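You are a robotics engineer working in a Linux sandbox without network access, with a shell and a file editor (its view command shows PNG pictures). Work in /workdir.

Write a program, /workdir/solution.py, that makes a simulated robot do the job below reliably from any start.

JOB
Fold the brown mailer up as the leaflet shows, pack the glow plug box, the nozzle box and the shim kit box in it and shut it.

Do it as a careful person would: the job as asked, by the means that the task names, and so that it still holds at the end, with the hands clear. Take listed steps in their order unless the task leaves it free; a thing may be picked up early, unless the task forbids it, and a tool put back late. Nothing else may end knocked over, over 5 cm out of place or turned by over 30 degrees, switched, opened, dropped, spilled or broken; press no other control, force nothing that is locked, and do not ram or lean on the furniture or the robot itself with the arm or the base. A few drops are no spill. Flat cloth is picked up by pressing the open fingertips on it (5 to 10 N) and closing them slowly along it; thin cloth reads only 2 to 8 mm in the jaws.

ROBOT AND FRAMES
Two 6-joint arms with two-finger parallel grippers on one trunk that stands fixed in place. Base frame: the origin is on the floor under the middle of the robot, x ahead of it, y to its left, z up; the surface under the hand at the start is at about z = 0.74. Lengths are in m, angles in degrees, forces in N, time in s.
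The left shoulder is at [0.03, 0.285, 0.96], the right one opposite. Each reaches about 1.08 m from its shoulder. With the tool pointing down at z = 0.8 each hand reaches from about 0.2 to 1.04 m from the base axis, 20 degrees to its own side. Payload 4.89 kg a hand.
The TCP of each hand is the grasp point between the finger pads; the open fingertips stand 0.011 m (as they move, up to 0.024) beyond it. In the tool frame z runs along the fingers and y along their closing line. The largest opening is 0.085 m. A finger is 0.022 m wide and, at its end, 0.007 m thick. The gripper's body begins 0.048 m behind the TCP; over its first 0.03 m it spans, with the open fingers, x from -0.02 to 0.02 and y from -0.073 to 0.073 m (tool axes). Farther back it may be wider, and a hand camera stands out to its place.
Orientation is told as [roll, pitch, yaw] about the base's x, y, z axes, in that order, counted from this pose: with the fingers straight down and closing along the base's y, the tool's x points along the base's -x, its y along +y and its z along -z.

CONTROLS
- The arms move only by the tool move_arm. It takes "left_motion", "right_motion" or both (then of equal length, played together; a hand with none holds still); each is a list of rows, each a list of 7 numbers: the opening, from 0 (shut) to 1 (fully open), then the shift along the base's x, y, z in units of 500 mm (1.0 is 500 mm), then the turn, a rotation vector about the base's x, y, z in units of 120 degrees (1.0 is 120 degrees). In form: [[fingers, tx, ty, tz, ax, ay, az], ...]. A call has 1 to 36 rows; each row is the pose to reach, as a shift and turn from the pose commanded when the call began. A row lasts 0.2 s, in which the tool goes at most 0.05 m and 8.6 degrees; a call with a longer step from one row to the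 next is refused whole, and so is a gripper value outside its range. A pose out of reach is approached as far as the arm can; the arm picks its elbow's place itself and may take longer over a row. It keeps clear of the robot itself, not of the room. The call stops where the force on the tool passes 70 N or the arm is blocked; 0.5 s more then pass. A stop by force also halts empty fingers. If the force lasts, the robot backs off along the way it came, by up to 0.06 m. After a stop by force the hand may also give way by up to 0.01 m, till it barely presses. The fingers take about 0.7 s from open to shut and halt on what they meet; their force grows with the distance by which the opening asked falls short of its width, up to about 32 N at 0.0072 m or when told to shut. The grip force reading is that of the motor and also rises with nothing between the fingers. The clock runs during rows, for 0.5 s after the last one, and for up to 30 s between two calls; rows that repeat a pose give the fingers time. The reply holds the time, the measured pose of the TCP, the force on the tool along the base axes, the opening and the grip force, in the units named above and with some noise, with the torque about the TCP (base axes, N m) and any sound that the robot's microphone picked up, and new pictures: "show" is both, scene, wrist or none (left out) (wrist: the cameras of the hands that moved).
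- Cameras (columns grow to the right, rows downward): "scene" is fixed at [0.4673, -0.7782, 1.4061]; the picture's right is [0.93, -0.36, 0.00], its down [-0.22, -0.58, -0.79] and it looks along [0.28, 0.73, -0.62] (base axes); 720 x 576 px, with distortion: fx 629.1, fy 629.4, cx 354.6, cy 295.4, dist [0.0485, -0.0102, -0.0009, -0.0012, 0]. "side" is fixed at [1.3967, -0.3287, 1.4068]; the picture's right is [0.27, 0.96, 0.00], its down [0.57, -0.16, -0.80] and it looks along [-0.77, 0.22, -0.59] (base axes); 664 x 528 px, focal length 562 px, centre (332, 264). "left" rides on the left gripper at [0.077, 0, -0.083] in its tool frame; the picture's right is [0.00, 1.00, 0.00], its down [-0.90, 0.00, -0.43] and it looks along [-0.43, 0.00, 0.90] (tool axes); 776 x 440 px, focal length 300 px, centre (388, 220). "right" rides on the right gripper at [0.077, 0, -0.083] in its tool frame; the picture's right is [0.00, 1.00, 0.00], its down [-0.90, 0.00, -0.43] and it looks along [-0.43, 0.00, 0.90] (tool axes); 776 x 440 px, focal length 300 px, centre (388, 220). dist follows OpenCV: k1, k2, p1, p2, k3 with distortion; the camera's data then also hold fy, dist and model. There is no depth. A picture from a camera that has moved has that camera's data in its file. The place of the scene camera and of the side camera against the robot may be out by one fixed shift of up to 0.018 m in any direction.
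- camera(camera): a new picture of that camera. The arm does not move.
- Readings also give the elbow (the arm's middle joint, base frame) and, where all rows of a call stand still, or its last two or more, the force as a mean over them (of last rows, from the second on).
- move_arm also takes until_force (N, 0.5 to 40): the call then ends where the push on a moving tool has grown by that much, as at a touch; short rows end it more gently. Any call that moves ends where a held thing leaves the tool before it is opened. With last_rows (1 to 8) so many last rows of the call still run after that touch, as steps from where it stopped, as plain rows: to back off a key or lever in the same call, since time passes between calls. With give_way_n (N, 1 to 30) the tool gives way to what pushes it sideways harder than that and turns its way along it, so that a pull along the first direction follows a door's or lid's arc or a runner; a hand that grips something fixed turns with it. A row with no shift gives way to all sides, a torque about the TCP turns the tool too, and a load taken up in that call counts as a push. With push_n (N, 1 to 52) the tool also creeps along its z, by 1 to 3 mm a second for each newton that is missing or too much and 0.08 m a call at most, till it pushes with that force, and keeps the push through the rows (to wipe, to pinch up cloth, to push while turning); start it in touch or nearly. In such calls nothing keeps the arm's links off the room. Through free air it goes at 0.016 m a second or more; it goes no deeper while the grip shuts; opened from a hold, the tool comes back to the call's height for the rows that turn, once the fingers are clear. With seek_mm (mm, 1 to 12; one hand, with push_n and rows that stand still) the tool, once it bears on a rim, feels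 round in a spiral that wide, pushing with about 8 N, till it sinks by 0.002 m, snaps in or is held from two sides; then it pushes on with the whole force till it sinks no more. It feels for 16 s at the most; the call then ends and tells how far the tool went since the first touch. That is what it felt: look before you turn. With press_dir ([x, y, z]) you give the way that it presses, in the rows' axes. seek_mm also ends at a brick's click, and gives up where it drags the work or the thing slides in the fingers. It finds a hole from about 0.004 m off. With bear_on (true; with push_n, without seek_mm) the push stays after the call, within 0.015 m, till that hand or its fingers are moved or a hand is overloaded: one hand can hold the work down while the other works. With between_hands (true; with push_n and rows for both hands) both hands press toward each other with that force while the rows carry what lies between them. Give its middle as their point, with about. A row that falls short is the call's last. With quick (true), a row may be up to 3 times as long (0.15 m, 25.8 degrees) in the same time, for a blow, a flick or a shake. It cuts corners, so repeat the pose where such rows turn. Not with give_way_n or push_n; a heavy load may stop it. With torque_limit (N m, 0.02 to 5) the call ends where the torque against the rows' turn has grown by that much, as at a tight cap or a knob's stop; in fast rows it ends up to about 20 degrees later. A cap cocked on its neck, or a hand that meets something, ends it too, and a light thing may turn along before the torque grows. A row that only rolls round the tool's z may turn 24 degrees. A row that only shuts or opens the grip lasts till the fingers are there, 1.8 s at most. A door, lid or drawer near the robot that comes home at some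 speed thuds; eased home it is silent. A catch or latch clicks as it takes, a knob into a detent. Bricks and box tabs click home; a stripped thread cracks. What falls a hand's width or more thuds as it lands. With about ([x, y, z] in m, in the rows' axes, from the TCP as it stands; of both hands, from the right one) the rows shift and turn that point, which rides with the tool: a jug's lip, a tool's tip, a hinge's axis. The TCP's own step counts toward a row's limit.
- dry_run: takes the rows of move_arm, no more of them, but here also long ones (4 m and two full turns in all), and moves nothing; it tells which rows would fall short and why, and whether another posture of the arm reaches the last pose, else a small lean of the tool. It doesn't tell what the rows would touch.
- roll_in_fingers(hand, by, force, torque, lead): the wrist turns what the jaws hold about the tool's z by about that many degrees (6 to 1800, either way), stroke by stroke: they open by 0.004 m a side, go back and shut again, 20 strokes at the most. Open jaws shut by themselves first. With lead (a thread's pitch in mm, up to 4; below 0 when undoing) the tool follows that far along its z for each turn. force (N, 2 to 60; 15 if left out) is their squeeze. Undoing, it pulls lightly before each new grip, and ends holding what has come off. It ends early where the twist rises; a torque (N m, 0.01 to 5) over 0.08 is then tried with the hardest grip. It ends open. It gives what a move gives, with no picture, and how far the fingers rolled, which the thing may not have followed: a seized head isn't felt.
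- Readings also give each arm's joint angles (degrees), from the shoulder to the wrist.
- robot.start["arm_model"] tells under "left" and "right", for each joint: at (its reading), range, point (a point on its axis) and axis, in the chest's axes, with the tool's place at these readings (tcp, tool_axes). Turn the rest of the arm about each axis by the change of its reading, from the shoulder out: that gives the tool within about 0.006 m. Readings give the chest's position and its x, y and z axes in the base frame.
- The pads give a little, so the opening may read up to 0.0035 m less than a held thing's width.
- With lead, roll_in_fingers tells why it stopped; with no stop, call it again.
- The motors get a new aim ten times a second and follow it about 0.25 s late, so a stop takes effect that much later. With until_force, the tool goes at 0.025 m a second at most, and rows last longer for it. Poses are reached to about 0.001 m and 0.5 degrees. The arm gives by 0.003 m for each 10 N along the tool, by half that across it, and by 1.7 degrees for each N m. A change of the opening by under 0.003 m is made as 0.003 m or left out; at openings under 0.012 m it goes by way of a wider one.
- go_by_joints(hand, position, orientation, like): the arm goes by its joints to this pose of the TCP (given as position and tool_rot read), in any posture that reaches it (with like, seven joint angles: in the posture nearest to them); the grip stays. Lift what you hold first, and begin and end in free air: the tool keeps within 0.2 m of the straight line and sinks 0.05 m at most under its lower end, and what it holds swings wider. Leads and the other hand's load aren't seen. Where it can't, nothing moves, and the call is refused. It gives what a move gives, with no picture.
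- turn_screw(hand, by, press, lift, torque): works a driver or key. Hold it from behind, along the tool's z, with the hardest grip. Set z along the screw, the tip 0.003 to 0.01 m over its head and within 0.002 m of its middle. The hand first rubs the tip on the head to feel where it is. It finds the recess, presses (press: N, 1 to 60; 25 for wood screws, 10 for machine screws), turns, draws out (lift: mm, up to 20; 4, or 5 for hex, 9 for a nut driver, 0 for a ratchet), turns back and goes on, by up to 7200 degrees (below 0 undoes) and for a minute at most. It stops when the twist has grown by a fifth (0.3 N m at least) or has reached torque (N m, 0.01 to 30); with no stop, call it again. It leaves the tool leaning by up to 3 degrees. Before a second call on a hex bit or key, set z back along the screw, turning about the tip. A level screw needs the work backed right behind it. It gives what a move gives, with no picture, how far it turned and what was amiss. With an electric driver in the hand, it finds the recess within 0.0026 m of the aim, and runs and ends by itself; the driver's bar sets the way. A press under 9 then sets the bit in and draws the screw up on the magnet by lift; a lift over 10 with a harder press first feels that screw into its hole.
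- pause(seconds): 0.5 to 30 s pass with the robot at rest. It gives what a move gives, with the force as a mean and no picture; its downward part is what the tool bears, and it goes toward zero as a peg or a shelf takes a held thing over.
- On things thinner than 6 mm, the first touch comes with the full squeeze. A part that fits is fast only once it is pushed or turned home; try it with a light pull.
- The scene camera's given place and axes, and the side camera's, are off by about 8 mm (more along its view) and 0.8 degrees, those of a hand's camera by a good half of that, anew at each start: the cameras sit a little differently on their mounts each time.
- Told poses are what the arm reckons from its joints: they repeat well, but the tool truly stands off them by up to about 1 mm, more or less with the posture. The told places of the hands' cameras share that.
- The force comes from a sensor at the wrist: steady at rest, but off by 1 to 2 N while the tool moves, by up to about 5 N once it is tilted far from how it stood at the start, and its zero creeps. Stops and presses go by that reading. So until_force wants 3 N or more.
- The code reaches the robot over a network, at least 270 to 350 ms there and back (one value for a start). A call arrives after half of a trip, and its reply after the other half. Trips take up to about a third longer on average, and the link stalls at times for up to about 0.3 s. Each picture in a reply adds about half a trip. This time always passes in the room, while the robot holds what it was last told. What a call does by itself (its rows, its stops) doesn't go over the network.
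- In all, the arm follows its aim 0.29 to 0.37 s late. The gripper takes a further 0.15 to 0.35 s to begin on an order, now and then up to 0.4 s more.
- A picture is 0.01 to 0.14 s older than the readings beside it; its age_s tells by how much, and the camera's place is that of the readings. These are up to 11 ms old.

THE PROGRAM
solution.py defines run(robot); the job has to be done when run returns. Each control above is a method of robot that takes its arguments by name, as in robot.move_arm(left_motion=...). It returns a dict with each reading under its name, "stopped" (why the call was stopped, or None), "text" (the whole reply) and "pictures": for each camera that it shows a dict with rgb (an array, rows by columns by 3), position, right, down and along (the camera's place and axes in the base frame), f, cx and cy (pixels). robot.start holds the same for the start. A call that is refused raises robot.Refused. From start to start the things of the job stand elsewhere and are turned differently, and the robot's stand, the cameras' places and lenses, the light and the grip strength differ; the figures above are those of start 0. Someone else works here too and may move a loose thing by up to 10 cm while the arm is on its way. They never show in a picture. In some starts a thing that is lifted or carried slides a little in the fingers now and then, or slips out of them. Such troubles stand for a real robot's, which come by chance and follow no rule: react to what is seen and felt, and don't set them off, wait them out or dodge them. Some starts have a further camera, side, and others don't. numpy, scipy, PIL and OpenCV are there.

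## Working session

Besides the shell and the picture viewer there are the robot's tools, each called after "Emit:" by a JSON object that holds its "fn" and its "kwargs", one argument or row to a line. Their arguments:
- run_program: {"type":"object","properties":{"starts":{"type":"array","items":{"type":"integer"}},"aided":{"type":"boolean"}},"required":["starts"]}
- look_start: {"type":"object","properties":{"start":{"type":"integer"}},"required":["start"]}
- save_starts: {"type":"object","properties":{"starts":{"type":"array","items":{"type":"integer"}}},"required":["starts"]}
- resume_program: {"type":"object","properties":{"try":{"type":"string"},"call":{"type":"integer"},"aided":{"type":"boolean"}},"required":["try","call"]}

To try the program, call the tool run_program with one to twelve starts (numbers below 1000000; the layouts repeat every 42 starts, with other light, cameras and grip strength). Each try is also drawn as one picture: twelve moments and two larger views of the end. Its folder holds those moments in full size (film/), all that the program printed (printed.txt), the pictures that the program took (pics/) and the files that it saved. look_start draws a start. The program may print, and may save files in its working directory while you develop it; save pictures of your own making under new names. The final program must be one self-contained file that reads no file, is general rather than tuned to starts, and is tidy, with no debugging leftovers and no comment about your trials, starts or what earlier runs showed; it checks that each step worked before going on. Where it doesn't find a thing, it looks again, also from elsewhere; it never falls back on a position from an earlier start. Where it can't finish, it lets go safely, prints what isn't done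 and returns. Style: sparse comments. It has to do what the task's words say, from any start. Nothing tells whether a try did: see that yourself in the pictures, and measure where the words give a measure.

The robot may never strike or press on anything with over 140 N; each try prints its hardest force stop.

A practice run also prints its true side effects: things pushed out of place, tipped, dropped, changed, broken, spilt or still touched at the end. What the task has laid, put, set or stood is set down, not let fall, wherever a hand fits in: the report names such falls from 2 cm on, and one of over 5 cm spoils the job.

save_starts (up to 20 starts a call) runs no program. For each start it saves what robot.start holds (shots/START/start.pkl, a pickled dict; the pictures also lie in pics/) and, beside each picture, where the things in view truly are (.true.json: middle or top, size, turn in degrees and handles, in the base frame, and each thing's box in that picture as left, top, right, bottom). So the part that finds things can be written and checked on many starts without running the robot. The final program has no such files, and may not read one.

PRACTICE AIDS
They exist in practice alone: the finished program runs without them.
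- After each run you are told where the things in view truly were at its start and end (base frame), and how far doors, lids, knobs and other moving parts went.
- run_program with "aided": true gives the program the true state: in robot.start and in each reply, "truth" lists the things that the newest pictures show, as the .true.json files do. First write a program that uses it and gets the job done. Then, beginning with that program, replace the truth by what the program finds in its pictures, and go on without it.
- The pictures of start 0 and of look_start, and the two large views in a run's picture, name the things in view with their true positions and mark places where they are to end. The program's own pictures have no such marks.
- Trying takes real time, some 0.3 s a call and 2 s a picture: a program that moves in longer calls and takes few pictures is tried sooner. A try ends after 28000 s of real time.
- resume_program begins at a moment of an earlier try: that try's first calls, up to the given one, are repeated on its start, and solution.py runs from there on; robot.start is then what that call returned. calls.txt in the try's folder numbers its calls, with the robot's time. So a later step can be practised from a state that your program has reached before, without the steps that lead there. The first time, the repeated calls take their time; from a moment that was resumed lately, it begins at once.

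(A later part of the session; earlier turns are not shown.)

```bash
cd /workdir && ls src && cat b.sh l.sh
```

```text
dbg.py
e1.py
e10.py
e2.py
e3.py
e4.py
e5.py
e6.py
e7.py
e8.py
e9.py
fold.py
model.py
motion.py
#!/bin/bash
cd /workdir; files=""; for f in "$@"; do files="$files src/$f.py"; done; cat $files > solution.py; python3 -m py_compile solution.py; date
#!/bin/bash
cd /workdir; d=$(ls -d runs/* | tail -${1:-1} | head -1); date; echo $d; cat $d/log.txt | cut -c1-${2:-260}
```

```bash
cd /workdir && cat src/motion.py src/model.py src/dbg.py
```

```text
import numpy as np
import cv2
from scipy.spatial.transform import Rotation as Rot

DOWN = np.diag([-1.0, 1.0, -1.0])
HANDS = ('left', 'right')
OTHER = {'left': 'right', 'right': 'left'}
TIP = 0.024


def unit(v):
    v = np.asarray(v, float)
    return v / np.linalg.norm(v)


def rotvec(v):
    return Rot.from_rotvec(v).as_matrix()


def turn(axis, degrees):
    return rotvec(unit(axis) * np.radians(degrees))


def rpy(roll=0.0, pitch=0.0, yaw=0.0):
    return Rot.from_euler('xyz', [roll, pitch, yaw], degrees=True).as_matrix() @ DOWN


def angles_of(R):
    return Rot.from_matrix(R @ DOWN).as_euler('xyz', degrees=True)


class Pose:
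    """Place of the shut fingertips, the tool's axes and the opening (0 to 1)."""

    def __init__(self, tip, R, grip=0.0):
        self.tip, self.R, self.grip = np.array(tip, float), np.array(R, float), float(grip)

    @property
    def tcp(self):
        return self.tip - TIP * self.R[:, 2]

    def but(self, tip=None, R=None, grip=None, shift=(0, 0, 0), z=None):
        p = (self.tip if tip is None else np.array(tip, float)) + shift
        if z is not None:
            p[2] = z
        return Pose(p, self.R if R is None else R, self.grip if grip is None else grip)

    def toward(self, other, s):
        w = Rot.from_matrix(other.R @ self.R.T).as_rotvec()
        return Pose(self.tip + s * (other.tip - self.tip), rotvec(s * w) @ self.R,
                    self.grip + s * (other.grip - self.grip))

    def rows_to(self, other, step, spin):
        d = max(np.linalg.norm(other.tcp - self.tcp), np.linalg.norm(other.tip - self.tip))
        a = np.degrees(Rot.from_matrix(other.R @ self.R.T).magnitude())
        return max(1, int(np.ceil(max(d / step, a / spin) - 1e-6)))


class Arms:
    def __init__(self, robot):
        self.robot = robot
        self.last = robot.start
        self.aim = {}
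        for h in HANDS:
            self.aim[h] = self.measured(h)
            if self.aim[h].grip < 0.03:
                self.aim[h].grip = 0.0

    def measured(self, hand):
        R = rpy(*self.last[hand + '_tool_rot'])
        grip = np.clip(self.last[hand + '_width'] / 0.085, 0, 1)
        return Pose(np.array(self.last[hand + '_position']) + TIP * R[:, 2], R, grip)

    def force(self, hand):
        return np.array(self.last[hand + '_contact_force'], float)

    def resync(self, hand):
        """After a stop the aim is where the tool stands plus what the arm gives under its load."""
        m, f = self.measured(hand), self.force(hand)
        z = m.R[:, 2]
        give = 0.00015 * (f + (f @ z) * z)
        self.aim[hand] = m.but(shift=-give, grip=self.aim[hand].grip)

    def move(self, left=None, right=None, step=0.04, spin=8.0, hold=0, **options):
        """Each hand gets a pose or a list of them; the two lists are played in step."""
        ways = {h: (w if isinstance(w, list) else [w]) for h, w in zip(HANDS, (left, right)) if w is not None}
        count = max(len(w) for w in ways.values())
        rows = {h: [] for h in ways}
        at = {h: self.aim[h] for h in ways}
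        for i in range(count):
            to = {h: w[min(i, len(w) - 1)] for h, w in ways.items()}
            n = max(at[h].rows_to(to[h], step, spin) for h in ways)
            for h in ways:
                rows[h] += [at[h].toward(to[h], (k + 1) / n) for k in range(n)]
            at = to
        for h in ways:
            rows[h] += [at[h]] * hold
        total = len(next(iter(rows.values())))
        for first in range(0, total, 36):
            motion = {}
            for h in ways:
                a = self.aim[h]
                motion[h + '_motion'] = [
                    [float(np.clip(p.grip, 0, 1)), *((p.tcp - a.tcp) / 0.5).tolist(),
                     *(Rot.from_matrix(p.R @ a.R.T).as_rotvec(degrees=True) / 120).tolist()]
                    for p in rows[h][first:first + 36]]
            self.last = self.robot.move_arm(**motion, **options)
            for h in ways:
                self.aim[h] = rows[h][min(first + 36, total) - 1]
                if self.last['stopped'] or 'push_n' in options:
                    self.resync(h)
                elif np.linalg.norm(self.force(h)) < 1.5 and np.linalg.norm(self.measured(h).tip - self.aim[h].tip) > 0.0013:
                    self.aim[h] = self.measured(h).but(grip=self.aim[h].grip)
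                if np.linalg.norm(self.measured(h).tip - rows[h][min(first + 36, total) - 1].tip) > 0.003 and np.linalg.norm(self.force(h)) < 4:  # DBG
                    rep(self, '   OFF %s' % ((self.measured(h).tip - rows[h][min(first + 36, total) - 1].tip) * 1000), [h])  # DBG
            if self.last['stopped']:
                break
        return self.last['stopped']


# The mailer's own frame, in mm: u to the right, v from the front wall to the lid, z up from the table.
CARD = 2.8
SIDES = {'left': -1, 'right': 1}


def mirrored(half):
    return half + [(-u, v) for u, v in half[::-1]]


def make_panels():
    """name: (parent, a point on the crease, the way from the crease to the free edge, outline when flat)"""
    panels = {
        'floor': (None, (0, 0), (1, 0), mirrored([(98.3, -56.5), (98.3, 56.5)])),
        'front': ('floor', (0, -56.5), (0, -1), mirrored([(4, -119.5), (9, -123), (11, -129.5), (95, -129.5), (95, -56.5)])),
        'back': ('floor', (0, 56.5), (0, 1), mirrored([(95, 56.5), (95, 129.6)])),
        'lid': ('back', (0, 129.6), (0, 1), mirrored([(87.6, 129.6), (87.6, 239.2)])),
        'flap': ('lid', (0, 239.2), (0, 1), mirrored([(83, 239.2), (83, 286), (81, 294), (77, 300), (71, 304), (63, 305.5)])),
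    }
    ear = [(95, 59.5), (145, 59.5), (148, 62.5), (148, 111.5), (124, 124.5), (95, 127.3)]
    wing = [(87.6, 131.5), (100, 134), (115, 141), (130, 153), (142, 167), (151, 179), (151, 210), (87.6, 232)]
    for side, s in SIDES.items():
        for name, parent, crease, outline in (
                ('front ear', 'front', 95, [(u, -v) for u, v in ear]),
                ('back ear', 'back', 95, ear),
                ('wing', 'lid', 87.4, wing),
                ('outer', 'floor', 98.3, [(98.3, -56.5), (110, -57.8), (171.3, -57.8), (171.3, 57.8), (110, 57.8), (98.3, 56.5)]),
                ('top', side + ' outer', 171.3, [(171.3, -54), (178.1, -54), (178.1, 54), (171.3, 54)]),
                ('inner', side + ' top', 178.1, [(178.1, -54), (250, -51), (250, 51), (178.1, 54)])):
            panels[side + ' ' + name] = (parent, (s * crease, 0), (s, 0), [(s * u, v) for u, v in outline])
    return panels


PANELS = make_panels()
UP = np.array([0.0, 0.0, 1.0])


def panel_frame(name, angles):
    """Turn Q and shift t that take a point of the flat panel to its folded place."""
    parent, crease, way, _ = PANELS[name]
    if parent is None:
        return np.eye(3), np.zeros(3)
    Qp, tp = panel_frame(parent, angles)
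    Q = turn(np.cross([*way, 0], UP), angles.get(name, 0.0))
    c = np.array([*crease, CARD / 2])
    return Qp @ Q, Qp @ (c - Q @ c) + tp


def on_panel(name, angles, u, v, z=CARD / 2):
    Q, t = panel_frame(name, angles)
    return Q @ [u, v, z] + t


def tool(spin=0.0, lean=(0.0, 0.0)):
    """Tool axes in the mailer's frame: spun about the vertical, then its top leant toward (u, v) by so many degrees."""
    R = rpy(0, 0, 90 + spin)
    return rotvec(np.radians(np.cross(UP, [*lean, 0]))) @ R


FINGERS = np.array([(x * a, y * b, -h) for a in (-1, 0, 1) for b in (-1, 0, 1) for x, y, hs in
                    ((11, 5.5, np.arange(0, 38)), (7.5, 12.5, np.arange(7, 42))) for h in hs])


def shortening(width):
    """How far the fingertips draw back as the jaws open to this width."""
    return np.interp(width, [26, 51, 68, 85], [0, 3.2, 6.3, 11.5])


def behind(name, angles, u, v, R, gap=0.0):
    """Place of the shut fingertips under (u, v) of a panel when the fingers just touch its outside."""
    Q, t = panel_frame(name, angles)
    points = FINGERS @ R.T @ Q + [u, v, 0]
    outline = np.array(PANELS[name][3])
    under = np.all((points[:, :2] >= outline.min(0)) & (points[:, :2] <= outline.max(0)), axis=1)
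    return Q @ [u, v, -points[under, 2].max() - gap] + t


class Place:
    def __init__(self, x, y, yaw, z=0.74):
        self.o, self.yaw, self.R = np.array([x, y, z], float), float(yaw), turn(UP, yaw)

    def at(self, p):
        return self.o + np.asarray(p, float) @ self.R.T / 1000

    def local(self, p):
        return (np.asarray(p) - self.o) @ self.R * 1000

    def pose(self, p, R, grip=0.0):
        return Pose(self.at(p), self.R @ R, grip)


np.set_printoptions(precision=1, suppress=True, linewidth=200)
SHORT = {'front wall': 'F', 'back wall': 'B', 'lid': 'lid', 'tuck flap': 'flap'}
for _s in ('left', 'right'):
    for _k, _v in {'front ear': 'fe', 'back ear': 'be', 'outer wall': 'out', 'wall top': 'top', 'inner wall': 'in', 'lid wing': 'wing'}.items():
        SHORT[_s + ' ' + _k] = _s[0].upper() + _v


def log(*a):
    with open('log.txt', 'a') as f:
        print(*a, file=f)


def truth_of(r):
    return {t['name']: t for t in r.get('truth', []) or []}


def tr(r):
    T = truth_of(r)
    s = ' '.join('%s=%.0f' % (v, T['brown mailer ' + k]['now']) for k, v in SHORT.items() if 'brown mailer ' + k in T and abs(T['brown mailer ' + k]['now']) > 0.5)
    if 'brown mailer' in T:
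        m = T['brown mailer']
        s += ' | M %s %.0f t%s' % (m['centre'], m['yaw'], m['tilt'])
    return s


def rep(A, tag, hands=HANDS, frame=None):
    r = A.last
    s = '%s t=%.0f' % (tag, r['t'])
    for h in hands:
        p = A.measured(h).tip
        f = A.force(h)
        if frame is not None:
            p = frame.local(p); f = frame.R.T @ f
        else:
            p = p * 1000
        s += ' %s%s F%s w%.1f' % (h[0].upper(), p, f, r[h + '_width'] * 1000)
    if r['stopped']:
        s += ' STOP:' + str(r['stopped'])[11:70]
    extra = [l for l in r['text'].split('\n') if not l.startswith(('t:', 'left_', 'right_', 'chest', 'stopped', 'left joints', 'right joints')) and l.strip()]
    if extra:
        s += ' ' + ' / '.join(extra)[:200]
    if r.get('pictures'):
        s += ' || ' + tr(r)
    log(s)


def true_frame(r, z=0.74):
    T = truth_of(r)
    m = T['brown mailer']
    yaw = m['yaw']
    est = []
    for a, b in (('left inner wall', 'right inner wall'), ('left outer wall', 'right outer wall'), ('left front ear', 'right front ear'), ('left back ear', 'right back ear')):
        if 'brown mailer ' + a in T and 'brown mailer ' + b in T and 'inner' not in a:
            d = np.array(T['brown mailer ' + b]['pivot']) - T['brown mailer ' + a]['pivot']
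            est.append(np.degrees(np.arctan2(d[1], d[0])))
    if est:
        yaw += np.clip(np.mean([(e - yaw + 180) % 360 - 180 for e in est]), -0.5, 0.5)
    return Place(m['centre'][0], m['centre'][1], yaw, z)


def peek(A, tag, M, hands=HANDS, cams=('scene',)):
    rep(A, tag, hands, frame=M)
    T = {}
    for c in cams:
        T.update(truth_of(A.robot.camera(camera=c)))
    log('     ||', tr({'truth': list(T.values())}))
    return T
```

```bash
cd /workdir && cat src/fold.py src/e8.py src/e10.py chk.py
```

```text
class Folder:
    def __init__(self, arms, place):
        self.arms, self.place, self.angles = arms, place, {}

    def go(self, **options):
        return self.arms.move(**options)

    def at(self, p, R, grip=0.0):
        return self.place.pose(p, R, grip)

    def way(self, d):
        return self.place.R @ np.asarray(d, float)

    def note(self, tag, hands=HANDS, cams=('scene', 'side')):
        return peek(self.arms, tag, self.place, hands, cams)

    def over(self, hand, pose, z):
        """The way to a pose by the height z."""
        now = self.arms.aim[hand]
        return [now.but(z=max(z, now.tip[2])), pose.but(z=max(z, pose.tip[2])), pose]

    def press(self, hand, force, pull=0.22):
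        self.go(**{hand: [self.arms.aim[hand]] * 8}, push_n=force, bear_on=True, press_dir=[-pull, 0, -1])

    def hold_down(self, hand, p, R, force, pull=0.22):
        pose = self.at((*p, 8), R)
        self.go(**{hand: self.over(hand, pose.but(shift=(0, 0, 0.02)), 0.86)})
        self.go(**{hand: pose}, step=0.008)
        self.press(hand, force, pull)

    def pry_front(self):
        A = self.arms
        start = self.at((35, -145, 1.5), tool())
        self.go(right=self.over('right', start.but(shift=(0, 0, 0.015)), 0.78))
        self.go(right=start, step=0.007)
        self.go(right=[A.aim['right']] * 8, push_n=14, press_dir=self.way([0, 1, -0.25]).tolist())
        rep(A, 'preload', frame=self.place)
        start = A.aim['right']
        arc = np.radians(np.arange(2, 47, 2))
        self.go(right=[start.but(shift=self.way([0, 0.069 * (1 - np.cos(a)), 0.071 * np.sin(a)])) for a in arc], hold=1)
        rep(A, 'pried', frame=self.place)
        return np.linalg.norm(A.force('right')) > 2.5

    def fold_front(self):
        A = self.arms
        self.go(right=self.at((35, -145, 120), tool()))
        self.hold_down('left', (-25, 28), tool(0, (-12, 15)), 40, 0.4)
        for attempt in range(6):
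            held = self.pry_front()
            self.go(right=A.aim['right'].but(shift=self.way([0, -0.04, 0.004])))
            if held:
                break

        def push(a):
            R = tool(0, (np.interp(a, [20, 90], [0, 12]), -np.interp(a, [20, 90, 135], [42, 15, 10])))
            return self.at(behind('front', {'front': a}, 45, -56.5 - np.interp(a, [20, 50, 100, 135], [66, 56, 56, 60]), R), R)

        under = self.at((45, -128, 9), tool(0, (0, -42)))
        self.go(right=under.but(shift=self.way([0, -0.035, 0.012])))
        self.go(right=[under.but(shift=self.way([0, -0.025, 0])), under], step=0.01)
        self.go(right=[push(a) for a in np.arange(28, 144, 5)], step=0.01)
        self.crease('right', push, 155)
        self.go(right=[push(a) for a in np.arange(140, 60, -10)], step=0.02)
        self.note('front')

    def crease(self, hand, push, angle):
        """Presses on till the fingers truly stand at the angle, though the arm gives."""
        goal = push(angle).tip
        along = unit(push(angle + 1).tip - goal)
        pose = push(angle)
        for _ in range(5):
            self.go(**{hand: pose}, step=0.004, hold=2)
            rep(self.arms, 'crease', [hand], frame=self.place)
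            short = (goal - self.arms.measured(hand).tip) @ along
            if short < 0.001 or np.linalg.norm(self.arms.force(hand)) > 42:
                break
            pose = pose.but(shift=min(1.3 * short, 0.005) * along)
        self.note('creased')

    def pinch(self, hand):
        s = SIDES[hand]
        pose = self.at((42 * s, -56.5, 35), tool(90 * s), 0.55)
        self.go(**{hand: self.over(hand, pose.but(shift=self.way([0, -0.006, 0.05])), 0.86)})
        self.go(**{hand: pose.but(shift=self.way([0, -0.006, 0]))}, step=0.02)
        self.go(**{hand: [pose.but(grip=0.3), pose.but(grip=0.15), pose.but(grip=0)]}, hold=3)
        return self.arms.aim[hand]

    def let_go(self, hand):
        pose = self.arms.aim[hand].but(grip=0.5)
        self.go(**{hand: [pose] * 4 + [pose.but(shift=-0.06 * pose.R[:, 2])]}, step=0.02)

    def turned(self, pose, point, axis, degrees):
        Q, c = turn(self.way(axis), degrees), self.place.at(point)
        return Pose(c + Q @ (pose.tip - c), Q @ pose.R, pose.grip)

    def fold_back(self):
        A = self.arms

        def push(a):
            R = tool(90, (-np.interp(a, [0, 60], [60, 50]), np.interp(a, [0, 90], [0, 10])))
            return self.at(behind('flap', {'back': a}, -66, 276, R), R)

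        under = self.at((-68, 276, 13), tool(90, (-62, 0)))
        outside = under.but(shift=self.way([-0.05, 0, 0.01]))
        self.go(left=self.over('left', outside, 0.88))
        grip = self.pinch('right')
        self.note('pinched')
        self.go(right=self.turned(grip, (253, 0, 0), (0, 1, 0), 10), step=0.008)
        self.note('rolled')
        self.go(left=under, step=0.015)
        self.go(right=grip, step=0.008)
        self.let_go('right')
        self.note('on finger')
        self.hold_down('right', (30, -12), tool(0, (10, -15)), 25)
        self.note('held')
        self.go(left=[push(a) for a in range(15, 96, 5)], step=0.02)
        self.note('95')
        self.go(left=[push(a) for a in range(90, 34, -5)], step=0.02)
        self.note('released')
        self.hold_down('right', (172, 20), tool(90, (28, 0)), 30)

        def press(a, r=58):
            R = tool(90, (-np.interp(r, [58, 200], [22, 45]), np.interp(a, [120, 150], [15, 5])))
            return self.at(behind('back' if r < 70 else 'lid' if r < 175 else 'flap', {'back': a}, -np.interp(r, [58, 200], [35, 62]), 56.5 + r, R), R)

        self.go(left=[push(a) for a in range(40, 121, 5)], step=0.02)
        self.go(left=[press(122, r) for r in (200, 165, 130, 95, 58)], step=0.015)
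        self.note('slid')
        self.go(left=[press(a) for a in (127, 133, 139, 145)], step=0.01)
        self.crease('left', press, 155)
        self.go(left=[press(a) for a in (140, 130, 122)], step=0.01)
        self.go(left=[press(122, r) for r in (95, 130, 165, 200)], step=0.02)
        self.go(left=[push(a) for a in range(120, 64, -5)], step=0.02)
        self.note('back')

    def fold_ears(self, side):
        s = SIDES[side]
        for end, k in (('back', 1), ('front', -1)):
            name = '%s %s ear' % (side, end)

            def push(a, gap=0.0):
                swing = np.interp(a, [-40, 0, 60, 160], [55, 28, 0, -30 if k > 0 else -5])
                R = turn(UP, s * k * swing) @ tool(0, (45 * s, 0))
                return self.at(behind(name, {'front': 90, 'back': 87, name: a}, s * 135, k * 74.5, R, gap), R)

            start = push(-40)
            self.go(**{side: [start.but(tip=self.place.at((s * 190, k * 90, 60))), start]})
            self.go(**{side: [push(a) for a in range(-30, 161, 10)]}, step=0.01, hold=5)
            self.note(name + ' bent', [side])
            self.go(**{side: [push(a) for a in range(150, 69, -10)]}, step=0.015)
            self.go(**{side: self.arms.aim[side].but(shift=self.way([s * 0.07, 0, 0.04]))})
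            self.note(name, [side])

    def raise_side(self, side, grip, pivot):
        s, holder = SIDES[side], OTHER[side]
        inner = side + ' inner'

        def push(a, top=0.0, w=0.0, lean=45.0, r=243):
            R = tool(0, (s * lean, -8))
            tip = behind(inner, {side + ' outer': a, side + ' top': top}, s * r, -12, R)
            return self.at(tip + s * w / 2 * R[:, 1] * np.sign(R[0, 1]) + shortening(w) * R[:, 2], R, w / 85)

        under = self.at((s * 238, -15, 8), tool(0, (s * 45, -8)))
        outside = under.but(shift=self.way([s * 0.04, 0, 0.006]))
        self.go(**{side: [outside.but(shift=(0, 0, 0.04)), outside]})
        self.go(**{holder: self.turned(grip, (-s * pivot, 0, 0), (0, 1, 0), -s * np.degrees(38 / (253 + pivot)))}, step=0.008)
        self.go(**{side: under}, step=0.01)
        self.note('under')
        self.go(**{holder: grip}, step=0.008)
        self.press(holder, 15)
        self.note('down')
        self.go(**{side: [push(a, 0, 0, np.interp(a, [40, 90], [45, 25])) for a in range(15, 96, 5)]}, step=0.015)
        self.note('outer')
        for tops in ((15, 30, 45), (60, 75, 90)):
            self.go(**{side: [push(90, t, 52 * t / 90, 25 * (1 - t / 90), np.interp(t, [0, 90], [240, 224])) for t in tops]}, step=0.01, hold=2)
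            self.note('top%d' % tops[-1])

    def roll_side(self, side):
        s = SIDES[side]
        R = tool(0, (0, -8))

        def straddle(a):
            u, _, z = on_panel(side + ' inner', {side + ' outer': 90, side + ' top': 90, side + ' inner': a}, s * 224, 0, 0)
            w = 101 - s * u
            return self.at(np.array([u + s * w / 2, -12, z]) + shortening(w) * R[:, 2], R, w / 85)

        for angles in ((5, 10, 20), (30, 40), (50, 60), (70, 80)):
            self.go(**{side: [straddle(a) for a in angles]}, step=0.005, hold=2)
            self.note('inner%d' % angles[-1])
        self.go(**{side: self.at((s * 95, -12, 18), R, 0.22)}, step=0.005, hold=2)
        self.go(**{side: self.at((s * 95, -12, 18), R, 0)}, hold=5)
        self.note('squeezed')
        self.let_go(side)
        self.note('rolled')


def run(robot):
    F = Folder(Arms(robot), true_frame(robot.start))
    F.fold_front()
    if F.note('x')['brown mailer front wall']['now'] > 60:
        F.fold_back()


def resumed(robot, grips=(0, 0)):
    A = Arms(robot)
    for h, g in zip(HANDS, grips):
        A.aim[h].grip = g
        if np.linalg.norm(A.force(h)) > 4:
            A.resync(h)
    return A


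def run(robot):
    F = Folder(resumed(robot), Place(0.667, -0.014, -87))
    A = F.arms
    A.move(right=F.over('right', F.at((220, 40, 120), tool(0, (45, 0))), 0.86), left=F.at((-200, 150, 180), tool(0, (-30, 0))))
    A.move(left=F.at((-200, -60, 150), tool(-90)))
    grip = F.pinch('left')
    F.press('left', 15)
    F.note('pinched')
    F.fold_ears('right')
    F.raise_side('right', grip, 253)
    F.roll_side('right')
"""offline clearance / IK check"""
import pickle, numpy as np
exec(open('/workdir/src/motion.py').read()); exec(open('/workdir/src/model.py').read())
from scipy.spatial import cKDTree
np.set_printoptions(precision=1, suppress=True, linewidth=200)
AM = pickle.load(open('/workdir/shots/0/start.pkl','rb'))['arm_model']
J=[0,1,3,4,5,6]
def fk(h,q):
    m=AM[h]; Q=np.eye(3); t=np.zeros(3); pts=[];ax=[]
    for j,a in zip(J,q):
        p=np.array(m['point'][j]);x=np.array(m['axis'][j])
        pts.append(Q@p+t+[0,0,.96]);ax.append(Q@x)
        r=turn(x,a-m['at'][j]); t=Q@(p-r@p)+t; Q=Q@r
    R=Q@np.array(m['tool_axes']).T
    return Q@np.array(m['tcp'])+t+[0,0,.96],R,np.array(pts),np.array(ax)
def ik(h,P):
    m=AM[h]; q=np.array([m['at'][j] for j in J]); p,R,_,_=fk(h,q); P0=Pose(p+TIP*R[:,2],R)
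    for s in list(np.linspace(0,1,15)[1:])+[1]*12:
        T=P0.toward(P,s)
        for _ in range(2):
            p,R,pts,ax=fk(h,q)
            e=np.r_[T.tcp-p,Rot.from_matrix(T.R@R.T).as_rotvec()*0.3]
            Jm=np.vstack([np.cross(ax,p-pts).T,ax.T*0.3])
            q=q+np.degrees(np.linalg.solve(Jm.T@Jm+1e-4*np.eye(6),Jm.T@e))
    return q,np.linalg.norm(e)*1000
def box(x,y,h,st=4):
    g=[np.linspace(a,b,max(2,int(abs(b-a)/st)+1)) for a,b in (x,y,h)]
    return np.stack(np.meshgrid(*g),-1).reshape(-1,3)
def seg(a,b,r,xw):
    o=[]
    for s in np.linspace(0,1,14):
        c=np.array(a)+s*(np.array(b)-a)
        for t in np.arange(0,360,45): 
            for x in (-xw,0,xw): o.append([x,c[0]+r*np.cos(np.radians(t)),c[1]+r*np.sin(np.radians(t))])
    return np.array(o)
def gripper(g):
    w=85*g; s=np.interp(w,[26,51,68,85],[0,3.2,6.3,11.5]); k=w/2
    F={'pad':box((-11,11),(k,k+6),(s,s+38),3),'backing':box((-7.5,7.5),(k+7,k+13),(s+7,s+42),3),
       'link':np.vstack([seg((k+8,s+45),(k+24,s+52),6.5,14),seg((k+24,s+52),(56+.13*w,90+.3*w),6.5,14),seg((k+8,s+45),(13,105),6,19),seg((56+.13*w,90+.3*w),(32,110),6,8)])}
    F={n:np.vstack([p,p*[1,-1,1]]) for n,p in F.items()}
    F['base']=np.vstack([box((-14,14),(-25,25),(75,100)),box((-14,14),(-43,43),(100,130))])
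    F['cyl']=np.array([[39*np.cos(t),39*np.sin(t),h] for t in np.radians(np.arange(0,360,12)) for h in np.arange(128,312,6)])
    F['conn']=box((-58,-32),(-20,20),(112,152)); F['cam']=np.vstack([box((65,103),(-16,16),(112,146)),box((38,70),(-6,6),(135,155))])
    return {n:p*[1,1,-1] for n,p in F.items()}
def caps(a,b,r):
    n=int(np.linalg.norm(b-a)/0.012)+2; d=np.random.RandomState(0).randn(60,3); d/=np.linalg.norm(d,axis=1)[:,None]
    return (np.linspace(a,b,n)[:,None]+r*d).reshape(-1,3)
def body(h,P,M):
    q,e=ik(h,P); _,_,pts,ax=fk(h,q)
    B={n:M.local(P.tip+p@P.R.T/1000) for n,p in gripper(P.grip).items()}
    w3=P.tip-0.266*P.R[:,2]
    B['w2']=M.local(caps(w3,pts[4]+unit(pts[4]-w3)*0.015,0.042)); B['w1']=M.local(caps(pts[4],pts[3],0.042)); B['fore']=M.local(caps(pts[3],pts[2],0.045)); B['_p']=pts
    return B,q,e
def pdist(name,ang,X):
    Q,t=panel_frame(name,ang); L=(X-t)@Q; poly=np.array(PANELS[name][3],float); a=poly; b=np.roll(poly,-1,0); d=b-a
    r=L[:,None,:2]-a; s=np.clip((r*d).sum(-1)/(d*d).sum(-1),0,1); D=np.linalg.norm(r-s[...,None]*d,axis=-1).min(1)
    y=L[:,1:2]; c=((a[:,1]>y)!=(b[:,1]>y))&(L[:,0:1]<d[:,0]*(y-a[:,1])/(d[:,1]+1e-12)+a[:,0]); D[c.sum(1)%2==1]=0
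    return (np.hypot(D,np.abs(L[:,2]-CARD/2))-CARD/2).min()
M0=Place(0.62,0.08,-90)
def check(tag,ang,left=None,right=None,lim=9,M=None):
    M=M or M0; Bs={}; s=tag
    for h,P in (('left',left),('right',right)):
        if P is None: continue
        B,q,e=body(h,P,M); pts=B.pop('_p'); Bs[h]=B
        bad=[f'j{j}' for j,a in zip(J,q) if not AM[h]['range'][j][0]+6<a<AM[h]['range'][j][1]-6]
        s+=f' |{h[0].upper()} el{q[2]:.0f} w{q[4]:.0f} r{q[5]:.0f}'+(f' IKERR{e:.0f}' if e>1 else '')+' w1(%.2f,%.2f,%.2f) el(%.2f,%.2f)'%(*pts[3],*pts[2][:2])+''.join(' LIM'+b for b in bad)
        for n,X in B.items():
            if X[:,2].min()<lim and n not in('pad','backing'): s+=f' {n}/table:{X[:,2].min():.0f}'
            for p in PANELS:
                d=pdist(p,ang,X)
                if d<lim and not(n=='backing' and d>2): s+=f' {n}/{p}:{d:.0f}'
    if len(Bs)==2:
        d,a,b=min((cKDTree(X).query(Y)[0].min(),n,m) for n,X in Bs['left'].items() for m,Y in Bs['right'].items())
        s+=f' |arms {a}/{b}:{d:.0f}'
    print(s)
```

```bash
cd /workdir && ls runs pics | head -120; ./l.sh; cat t2.py | head -60; ls runs/022_start2/ runs/022_start2/pics; tail -30 runs/022_start2/calls.txt | cut -c1-150
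```

```text
pics:
a.png
b.png
m0.png
m1.png

runs:
004_start0
005_start2
006_start2
007_start2
008_start2
009_start2
010_start2
011_start2
012_start2
013_start2
014_start2
015_start2
016_start2
017_start2
018_start2
019_start2
020_start2
021_start2
022_start2
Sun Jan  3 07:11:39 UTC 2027
runs/022_start2
   OFF [-2.5 -1.3 -5.3] t=120 R[ 715.9 -232.9  854.7] F[ 0.5 -0.1  0.2] w0.0
pinched t=132 L[-42.1 -56.5  34.9] F[-2.3 -1.5 17.2] w2.9 R[221.2  37.  115.1] F[0.4 0.8 0.3] w0.0
     || F=90 B=82 lid=1 Lfe=-28 Lbe=-12 Rbe=-12 Rwing=1 | M [0.666, -0.013, 0.742] -87 t0
right back ear bent t=142 R[61.6 32.8 21.7] F[1.3 0.  1. ] w0.0
     || F=90 B=77 lid=1 Lfe=-28 Rfe=-28 Rbe=152 Rwing=1 | M [0.667, -0.013, 0.742] -87 t0
right back ear t=148 R[187.2  22.5  62.1] F[-0.2  0.6  0.3] w0.0
     || F=90 B=76 Lfe=-28 Lbe=-12 Rfe=-28 Rbe=84 Rwing=1 | M [0.667, -0.013, 0.742] -87 t0
right front ear bent t=157 R[ 61.8 -30.3  19.7] F[0.7 1.6 0.9] w0.0
     || F=90 B=76 Lfe=-28 Lbe=-12 Rfe=158 Rbe=84 Rwing=1 | M [0.667, -0.013, 0.742] -87 t0
right front ear t=162 R[187.4 -22.7  60.2] F[0.  0.5 0.2] w0.0
     || F=90 B=76 Lfe=-28 Lbe=-12 Rfe=88 Rbe=84 Rwing=1 | M [0.667, -0.013, 0.742] -87 t0
   OFF [-3.4 30.1 42.3] t=165 R[ 663.2 -262.3  796.3] F[ 0.6 -0.5  0.5] w0.0 STOP:row 4 (right hand): the arm was blocked (forearm on somethi the right forearm leant on something, up to 32 N / stops so far: 1
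   OFF [-0.   0.1  5.3] t=166 L[608.2  28.3 796.1] F[ 0.5  0.4 -0.7] w2.9 stops so far: 1
under t=168 L[-45.2 -56.8  55.3] F[ 0.2 -0.8 -1.2] w3.2 R[238.3 -15.5   9.4] F[0.8 1.4 3.6] w0.0 stops so far: 1
     || F=89 B=76 lid=1 Lfe=-28 Lbe=-11 Ltop=1 Rfe=88 Rout=-12 Rtop=-4 Rin=-4 | M [0.666, -0.013, 0.765] -87 t5
down t=173 L[-41.1 -56.6  34.8] F[ 0.3  0.5 14.8] w2.9 R[238.1 -15.5   8.7] F[0.4 0.6 0.7] w0.0 stops so far: 1
     || F=90 B=75 lid=1 Lfe=-28 Lbe=-11 Lout=1 Ltop=1 Rfe=88 | M [0.667, -0.014, 0.742] -87 t0
outer t=179 L[-41.2 -56.6  34.8] F[ 0.2  0.4 14.4] w2.9 R[ 92.1 -12.4 146.3] F[0.5 0.5 0.4] w0.0 stops so far: 1
     || F=90 B=75 lid=1 flap=1 Lfe=-28 Lbe=-11 Lout=1 Ltop=1 Rfe=88 Rbe=84 Rwing=1 | M [0.667, -0.014, 0.742] -87 t0
top45 t=182 L[-41.1 -56.6  34.7] F[-0.1  0.3 14.4] w2.9 R[ 71.8 -12.1 118.5] F[0.1 0.4 0.4] w25.9 stops so far: 1
     || F=90 B=75 lid=1 Lfe=-28 Lbe=-11 Lout=1 Ltop=1 Rfe=88 Rbe=84 Rwing=1 | M [0.667, -0.014, 0.742] -87 t0
top90 t=185 L[-41.1 -56.6  34.7] F[-0.5  0.4 14.6] w2.9 R[ 71.4 -12.1  74.7] F[-0.1 -0.1 -0.1] w52.5 stops so far: 1
     || F=90 B=75 lid=1 Lfe=-28 Lbe=-11 Lout=1 Rfe=88 Rbe=84 Rwing=1 | M [0.667, -0.014, 0.742] -87 t0
inner20 t=189 L[-41.1 -56.6  34.7] F[-1.   0.5 14.1] w2.9 R[ 74.1 -11.6  56.7] F[0.2 0.1 0.4] w52.5 stops so far: 1
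     || F=90 B=75 lid=1 Lfe=-28 Lbe=-11 Lout=1 Rfe=88 Rbe=84 Rwing=1 | M [0.667, -0.014, 0.742] -87 t0
inner40 t=192 L[-41.1 -56.6  34.7] F[-0.7  0.4 14.4] w2.9 R[ 78.6 -11.9  43.8] F[-0.2  0.   0.2] w46.1 stops so far: 1
     || F=90 B=75 lid=1 Lfe=-28 Lout=1 Rfe=88 Rbe=84 Rwing=1 | M [0.667, -0.014, 0.742] -87 t0
inner60 t=195 L[-41.1 -56.6  34.7] F[-0.8  0.3 14.4] w2.9 R[ 83.9 -12.6  35.4] F[-0.1  0.   0.2] w33.9 stops so far: 1
     || F=90 B=75 lid=1 Lfe=-28 Lout=1 Rfe=88 Rbe=84 Rwing=1 | M [0.667, -0.014, 0.742] -87 t0
inner80 t=198 L[-41.1 -56.6  34.7] F[-0.6  0.5 14.3] w2.9 R[ 92.  -11.6  29.4] F[-0.4 -0.3  0. ] w18.2 stops so far: 1
     || F=90 B=75 Lfe=-28 Lbe=-11 Lout=1 Rfe=88 Rbe=84 Rwing=1 | M [0.667, -0.014, 0.742] -87 t0
squeezed t=203 L[-41.1 -56.6  34.7] F[-0.8  0.2 14.1] w2.9 R[ 94.8 -11.4  17.7] F[-2.4 -0.2  0. ] w3.2 stops so far: 1
     || F=90 B=75 Lfe=-28 Lbe=-11 Lout=1 Rfe=90 Rbe=84 Rwing=1 | M [0.667, -0.014, 0.742] -87 t0
rolled t=207 L[-41.1 -56.6  34.7] F[-1.4 -0.  14.8] w2.9 R[ 95.3 -20.2  76.4] F[ 0.1 -0.  -0.6] w42.9 stops so far: 1
     || F=90 B=75 lid=1 Lfe=-28 Lbe=-11 Lout=1 Rfe=88 Rbe=84 Rwing=1 | M [0.667, -0.014, 0.742] -87 t0
from chk import *
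M=Place(0.62,0.12,-90)
for side,other in (('right','left'),('left','right')):
  s=SIDES[side]
  H=M.pose((-42*s,-56.5,35),tool(-90*s),0.03)
  base={'front':90,'back':86,**{'%s %s ear'%(a,b):88 for a in SIDES for b in ('front','back')}}
  for a in (12,30,50,70,90):
    ang={**base,side+' outer':a}
    R=tool(0,(s*np.interp(a,[12,50,90],[20,30,25]),np.interp(a,[30,90],[-42,-10])))
    check(side+' %d'%a,ang,lim=7,M=M,**{other:H,side:M.pose(behind(side+' inner',ang,s*232,np.interp(a,[30,90],[-38,-15]),R),R)})
  for t in (30,60,90):
    ang={**base,side+' outer':90,side+' top':t}; w=52*t/90
    R=tool(0,(s*25*(1-t/90),-10))
    tip=behind(side+' inner',ang,s*np.interp(t,[0,90],[232,224]),-15,R)
    check(side+' top%d'%t,ang,lim=7,M=M,**{other:H,side:M.pose(tip+s*w/2*R[:,1]*np.sign(R[0,1])+shortening(w)*R[:,2],R,w/85)})
  ang={**base,side+' outer':90,side+' top':90,side+' inner':90}
  check('squeeze',ang,lim=7,M=M,**{other:H,side:M.pose((s*95,-15,18),tool(0,(0,-10)),0.12)})
runs/022_start2/:
calls.txt
film
film.png
log.txt
pics
printed.txt
solution.py

runs/022_start2/pics:
077_scene.json
077_scene.png
078_side.json
078_side.png
082_scene.json
082_scene.png
083_side.json
083_side.png
086_scene.json
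086_scene.png
087_side.json
087_side.png
091_scene.json
091_scene.png
092_side.json
092_side.png
095_scene.json
095_scene.png
096_side.json
096_side.png
100_scene.json
100_scene.png
101_side.json
101_side.png
104_scene.json
104_scene.png
105_side.json
105_side.png
107_scene.json
107_scene.png
108_side.json
108_side.png
110_scene.json
110_scene.png
111_side.json
111_side.png
113_scene.json
113_scene.png
114_side.json
114_side.png
116_scene.json
116_scene.png
117_side.json
117_side.png
119_scene.json
119_scene.png
120_side.json
120_side.png
122_scene.json
122_scene.png
123_side.json
123_side.png
125_scene.json
125_scene.png
126_side.json
126_side.png
129_scene.json
129_scene.png
130_side.json
130_side.png
132_scene.json
132_scene.png
133_side.json
133_side.png
82 173.4 s camera
83 173.9 s camera
84 178.6 s move_arm
85 178.8 s camera
86 179.3 s camera
87 181.8 s move_arm
88 182.1 s camera
89 182.5 s camera
90 185.2 s move_arm
91 185.4 s camera
92 185.9 s camera
93 189.0 s move_arm
94 189.3 s camera
95 189.7 s camera
96 192.0 s move_arm
97 192.3 s camera
98 192.7 s camera
99 195.0 s move_arm
100 195.3 s camera
101 195.7 s camera
102 197.8 s move_arm
103 198.1 s camera
104 198.5 s camera
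105 200.6 s move_arm
106 203.1 s move_arm
107 203.4 s camera
108 203.8 s camera
109 206.9 s move_arm
110 207.2 s camera
111 207.6 s camera
```

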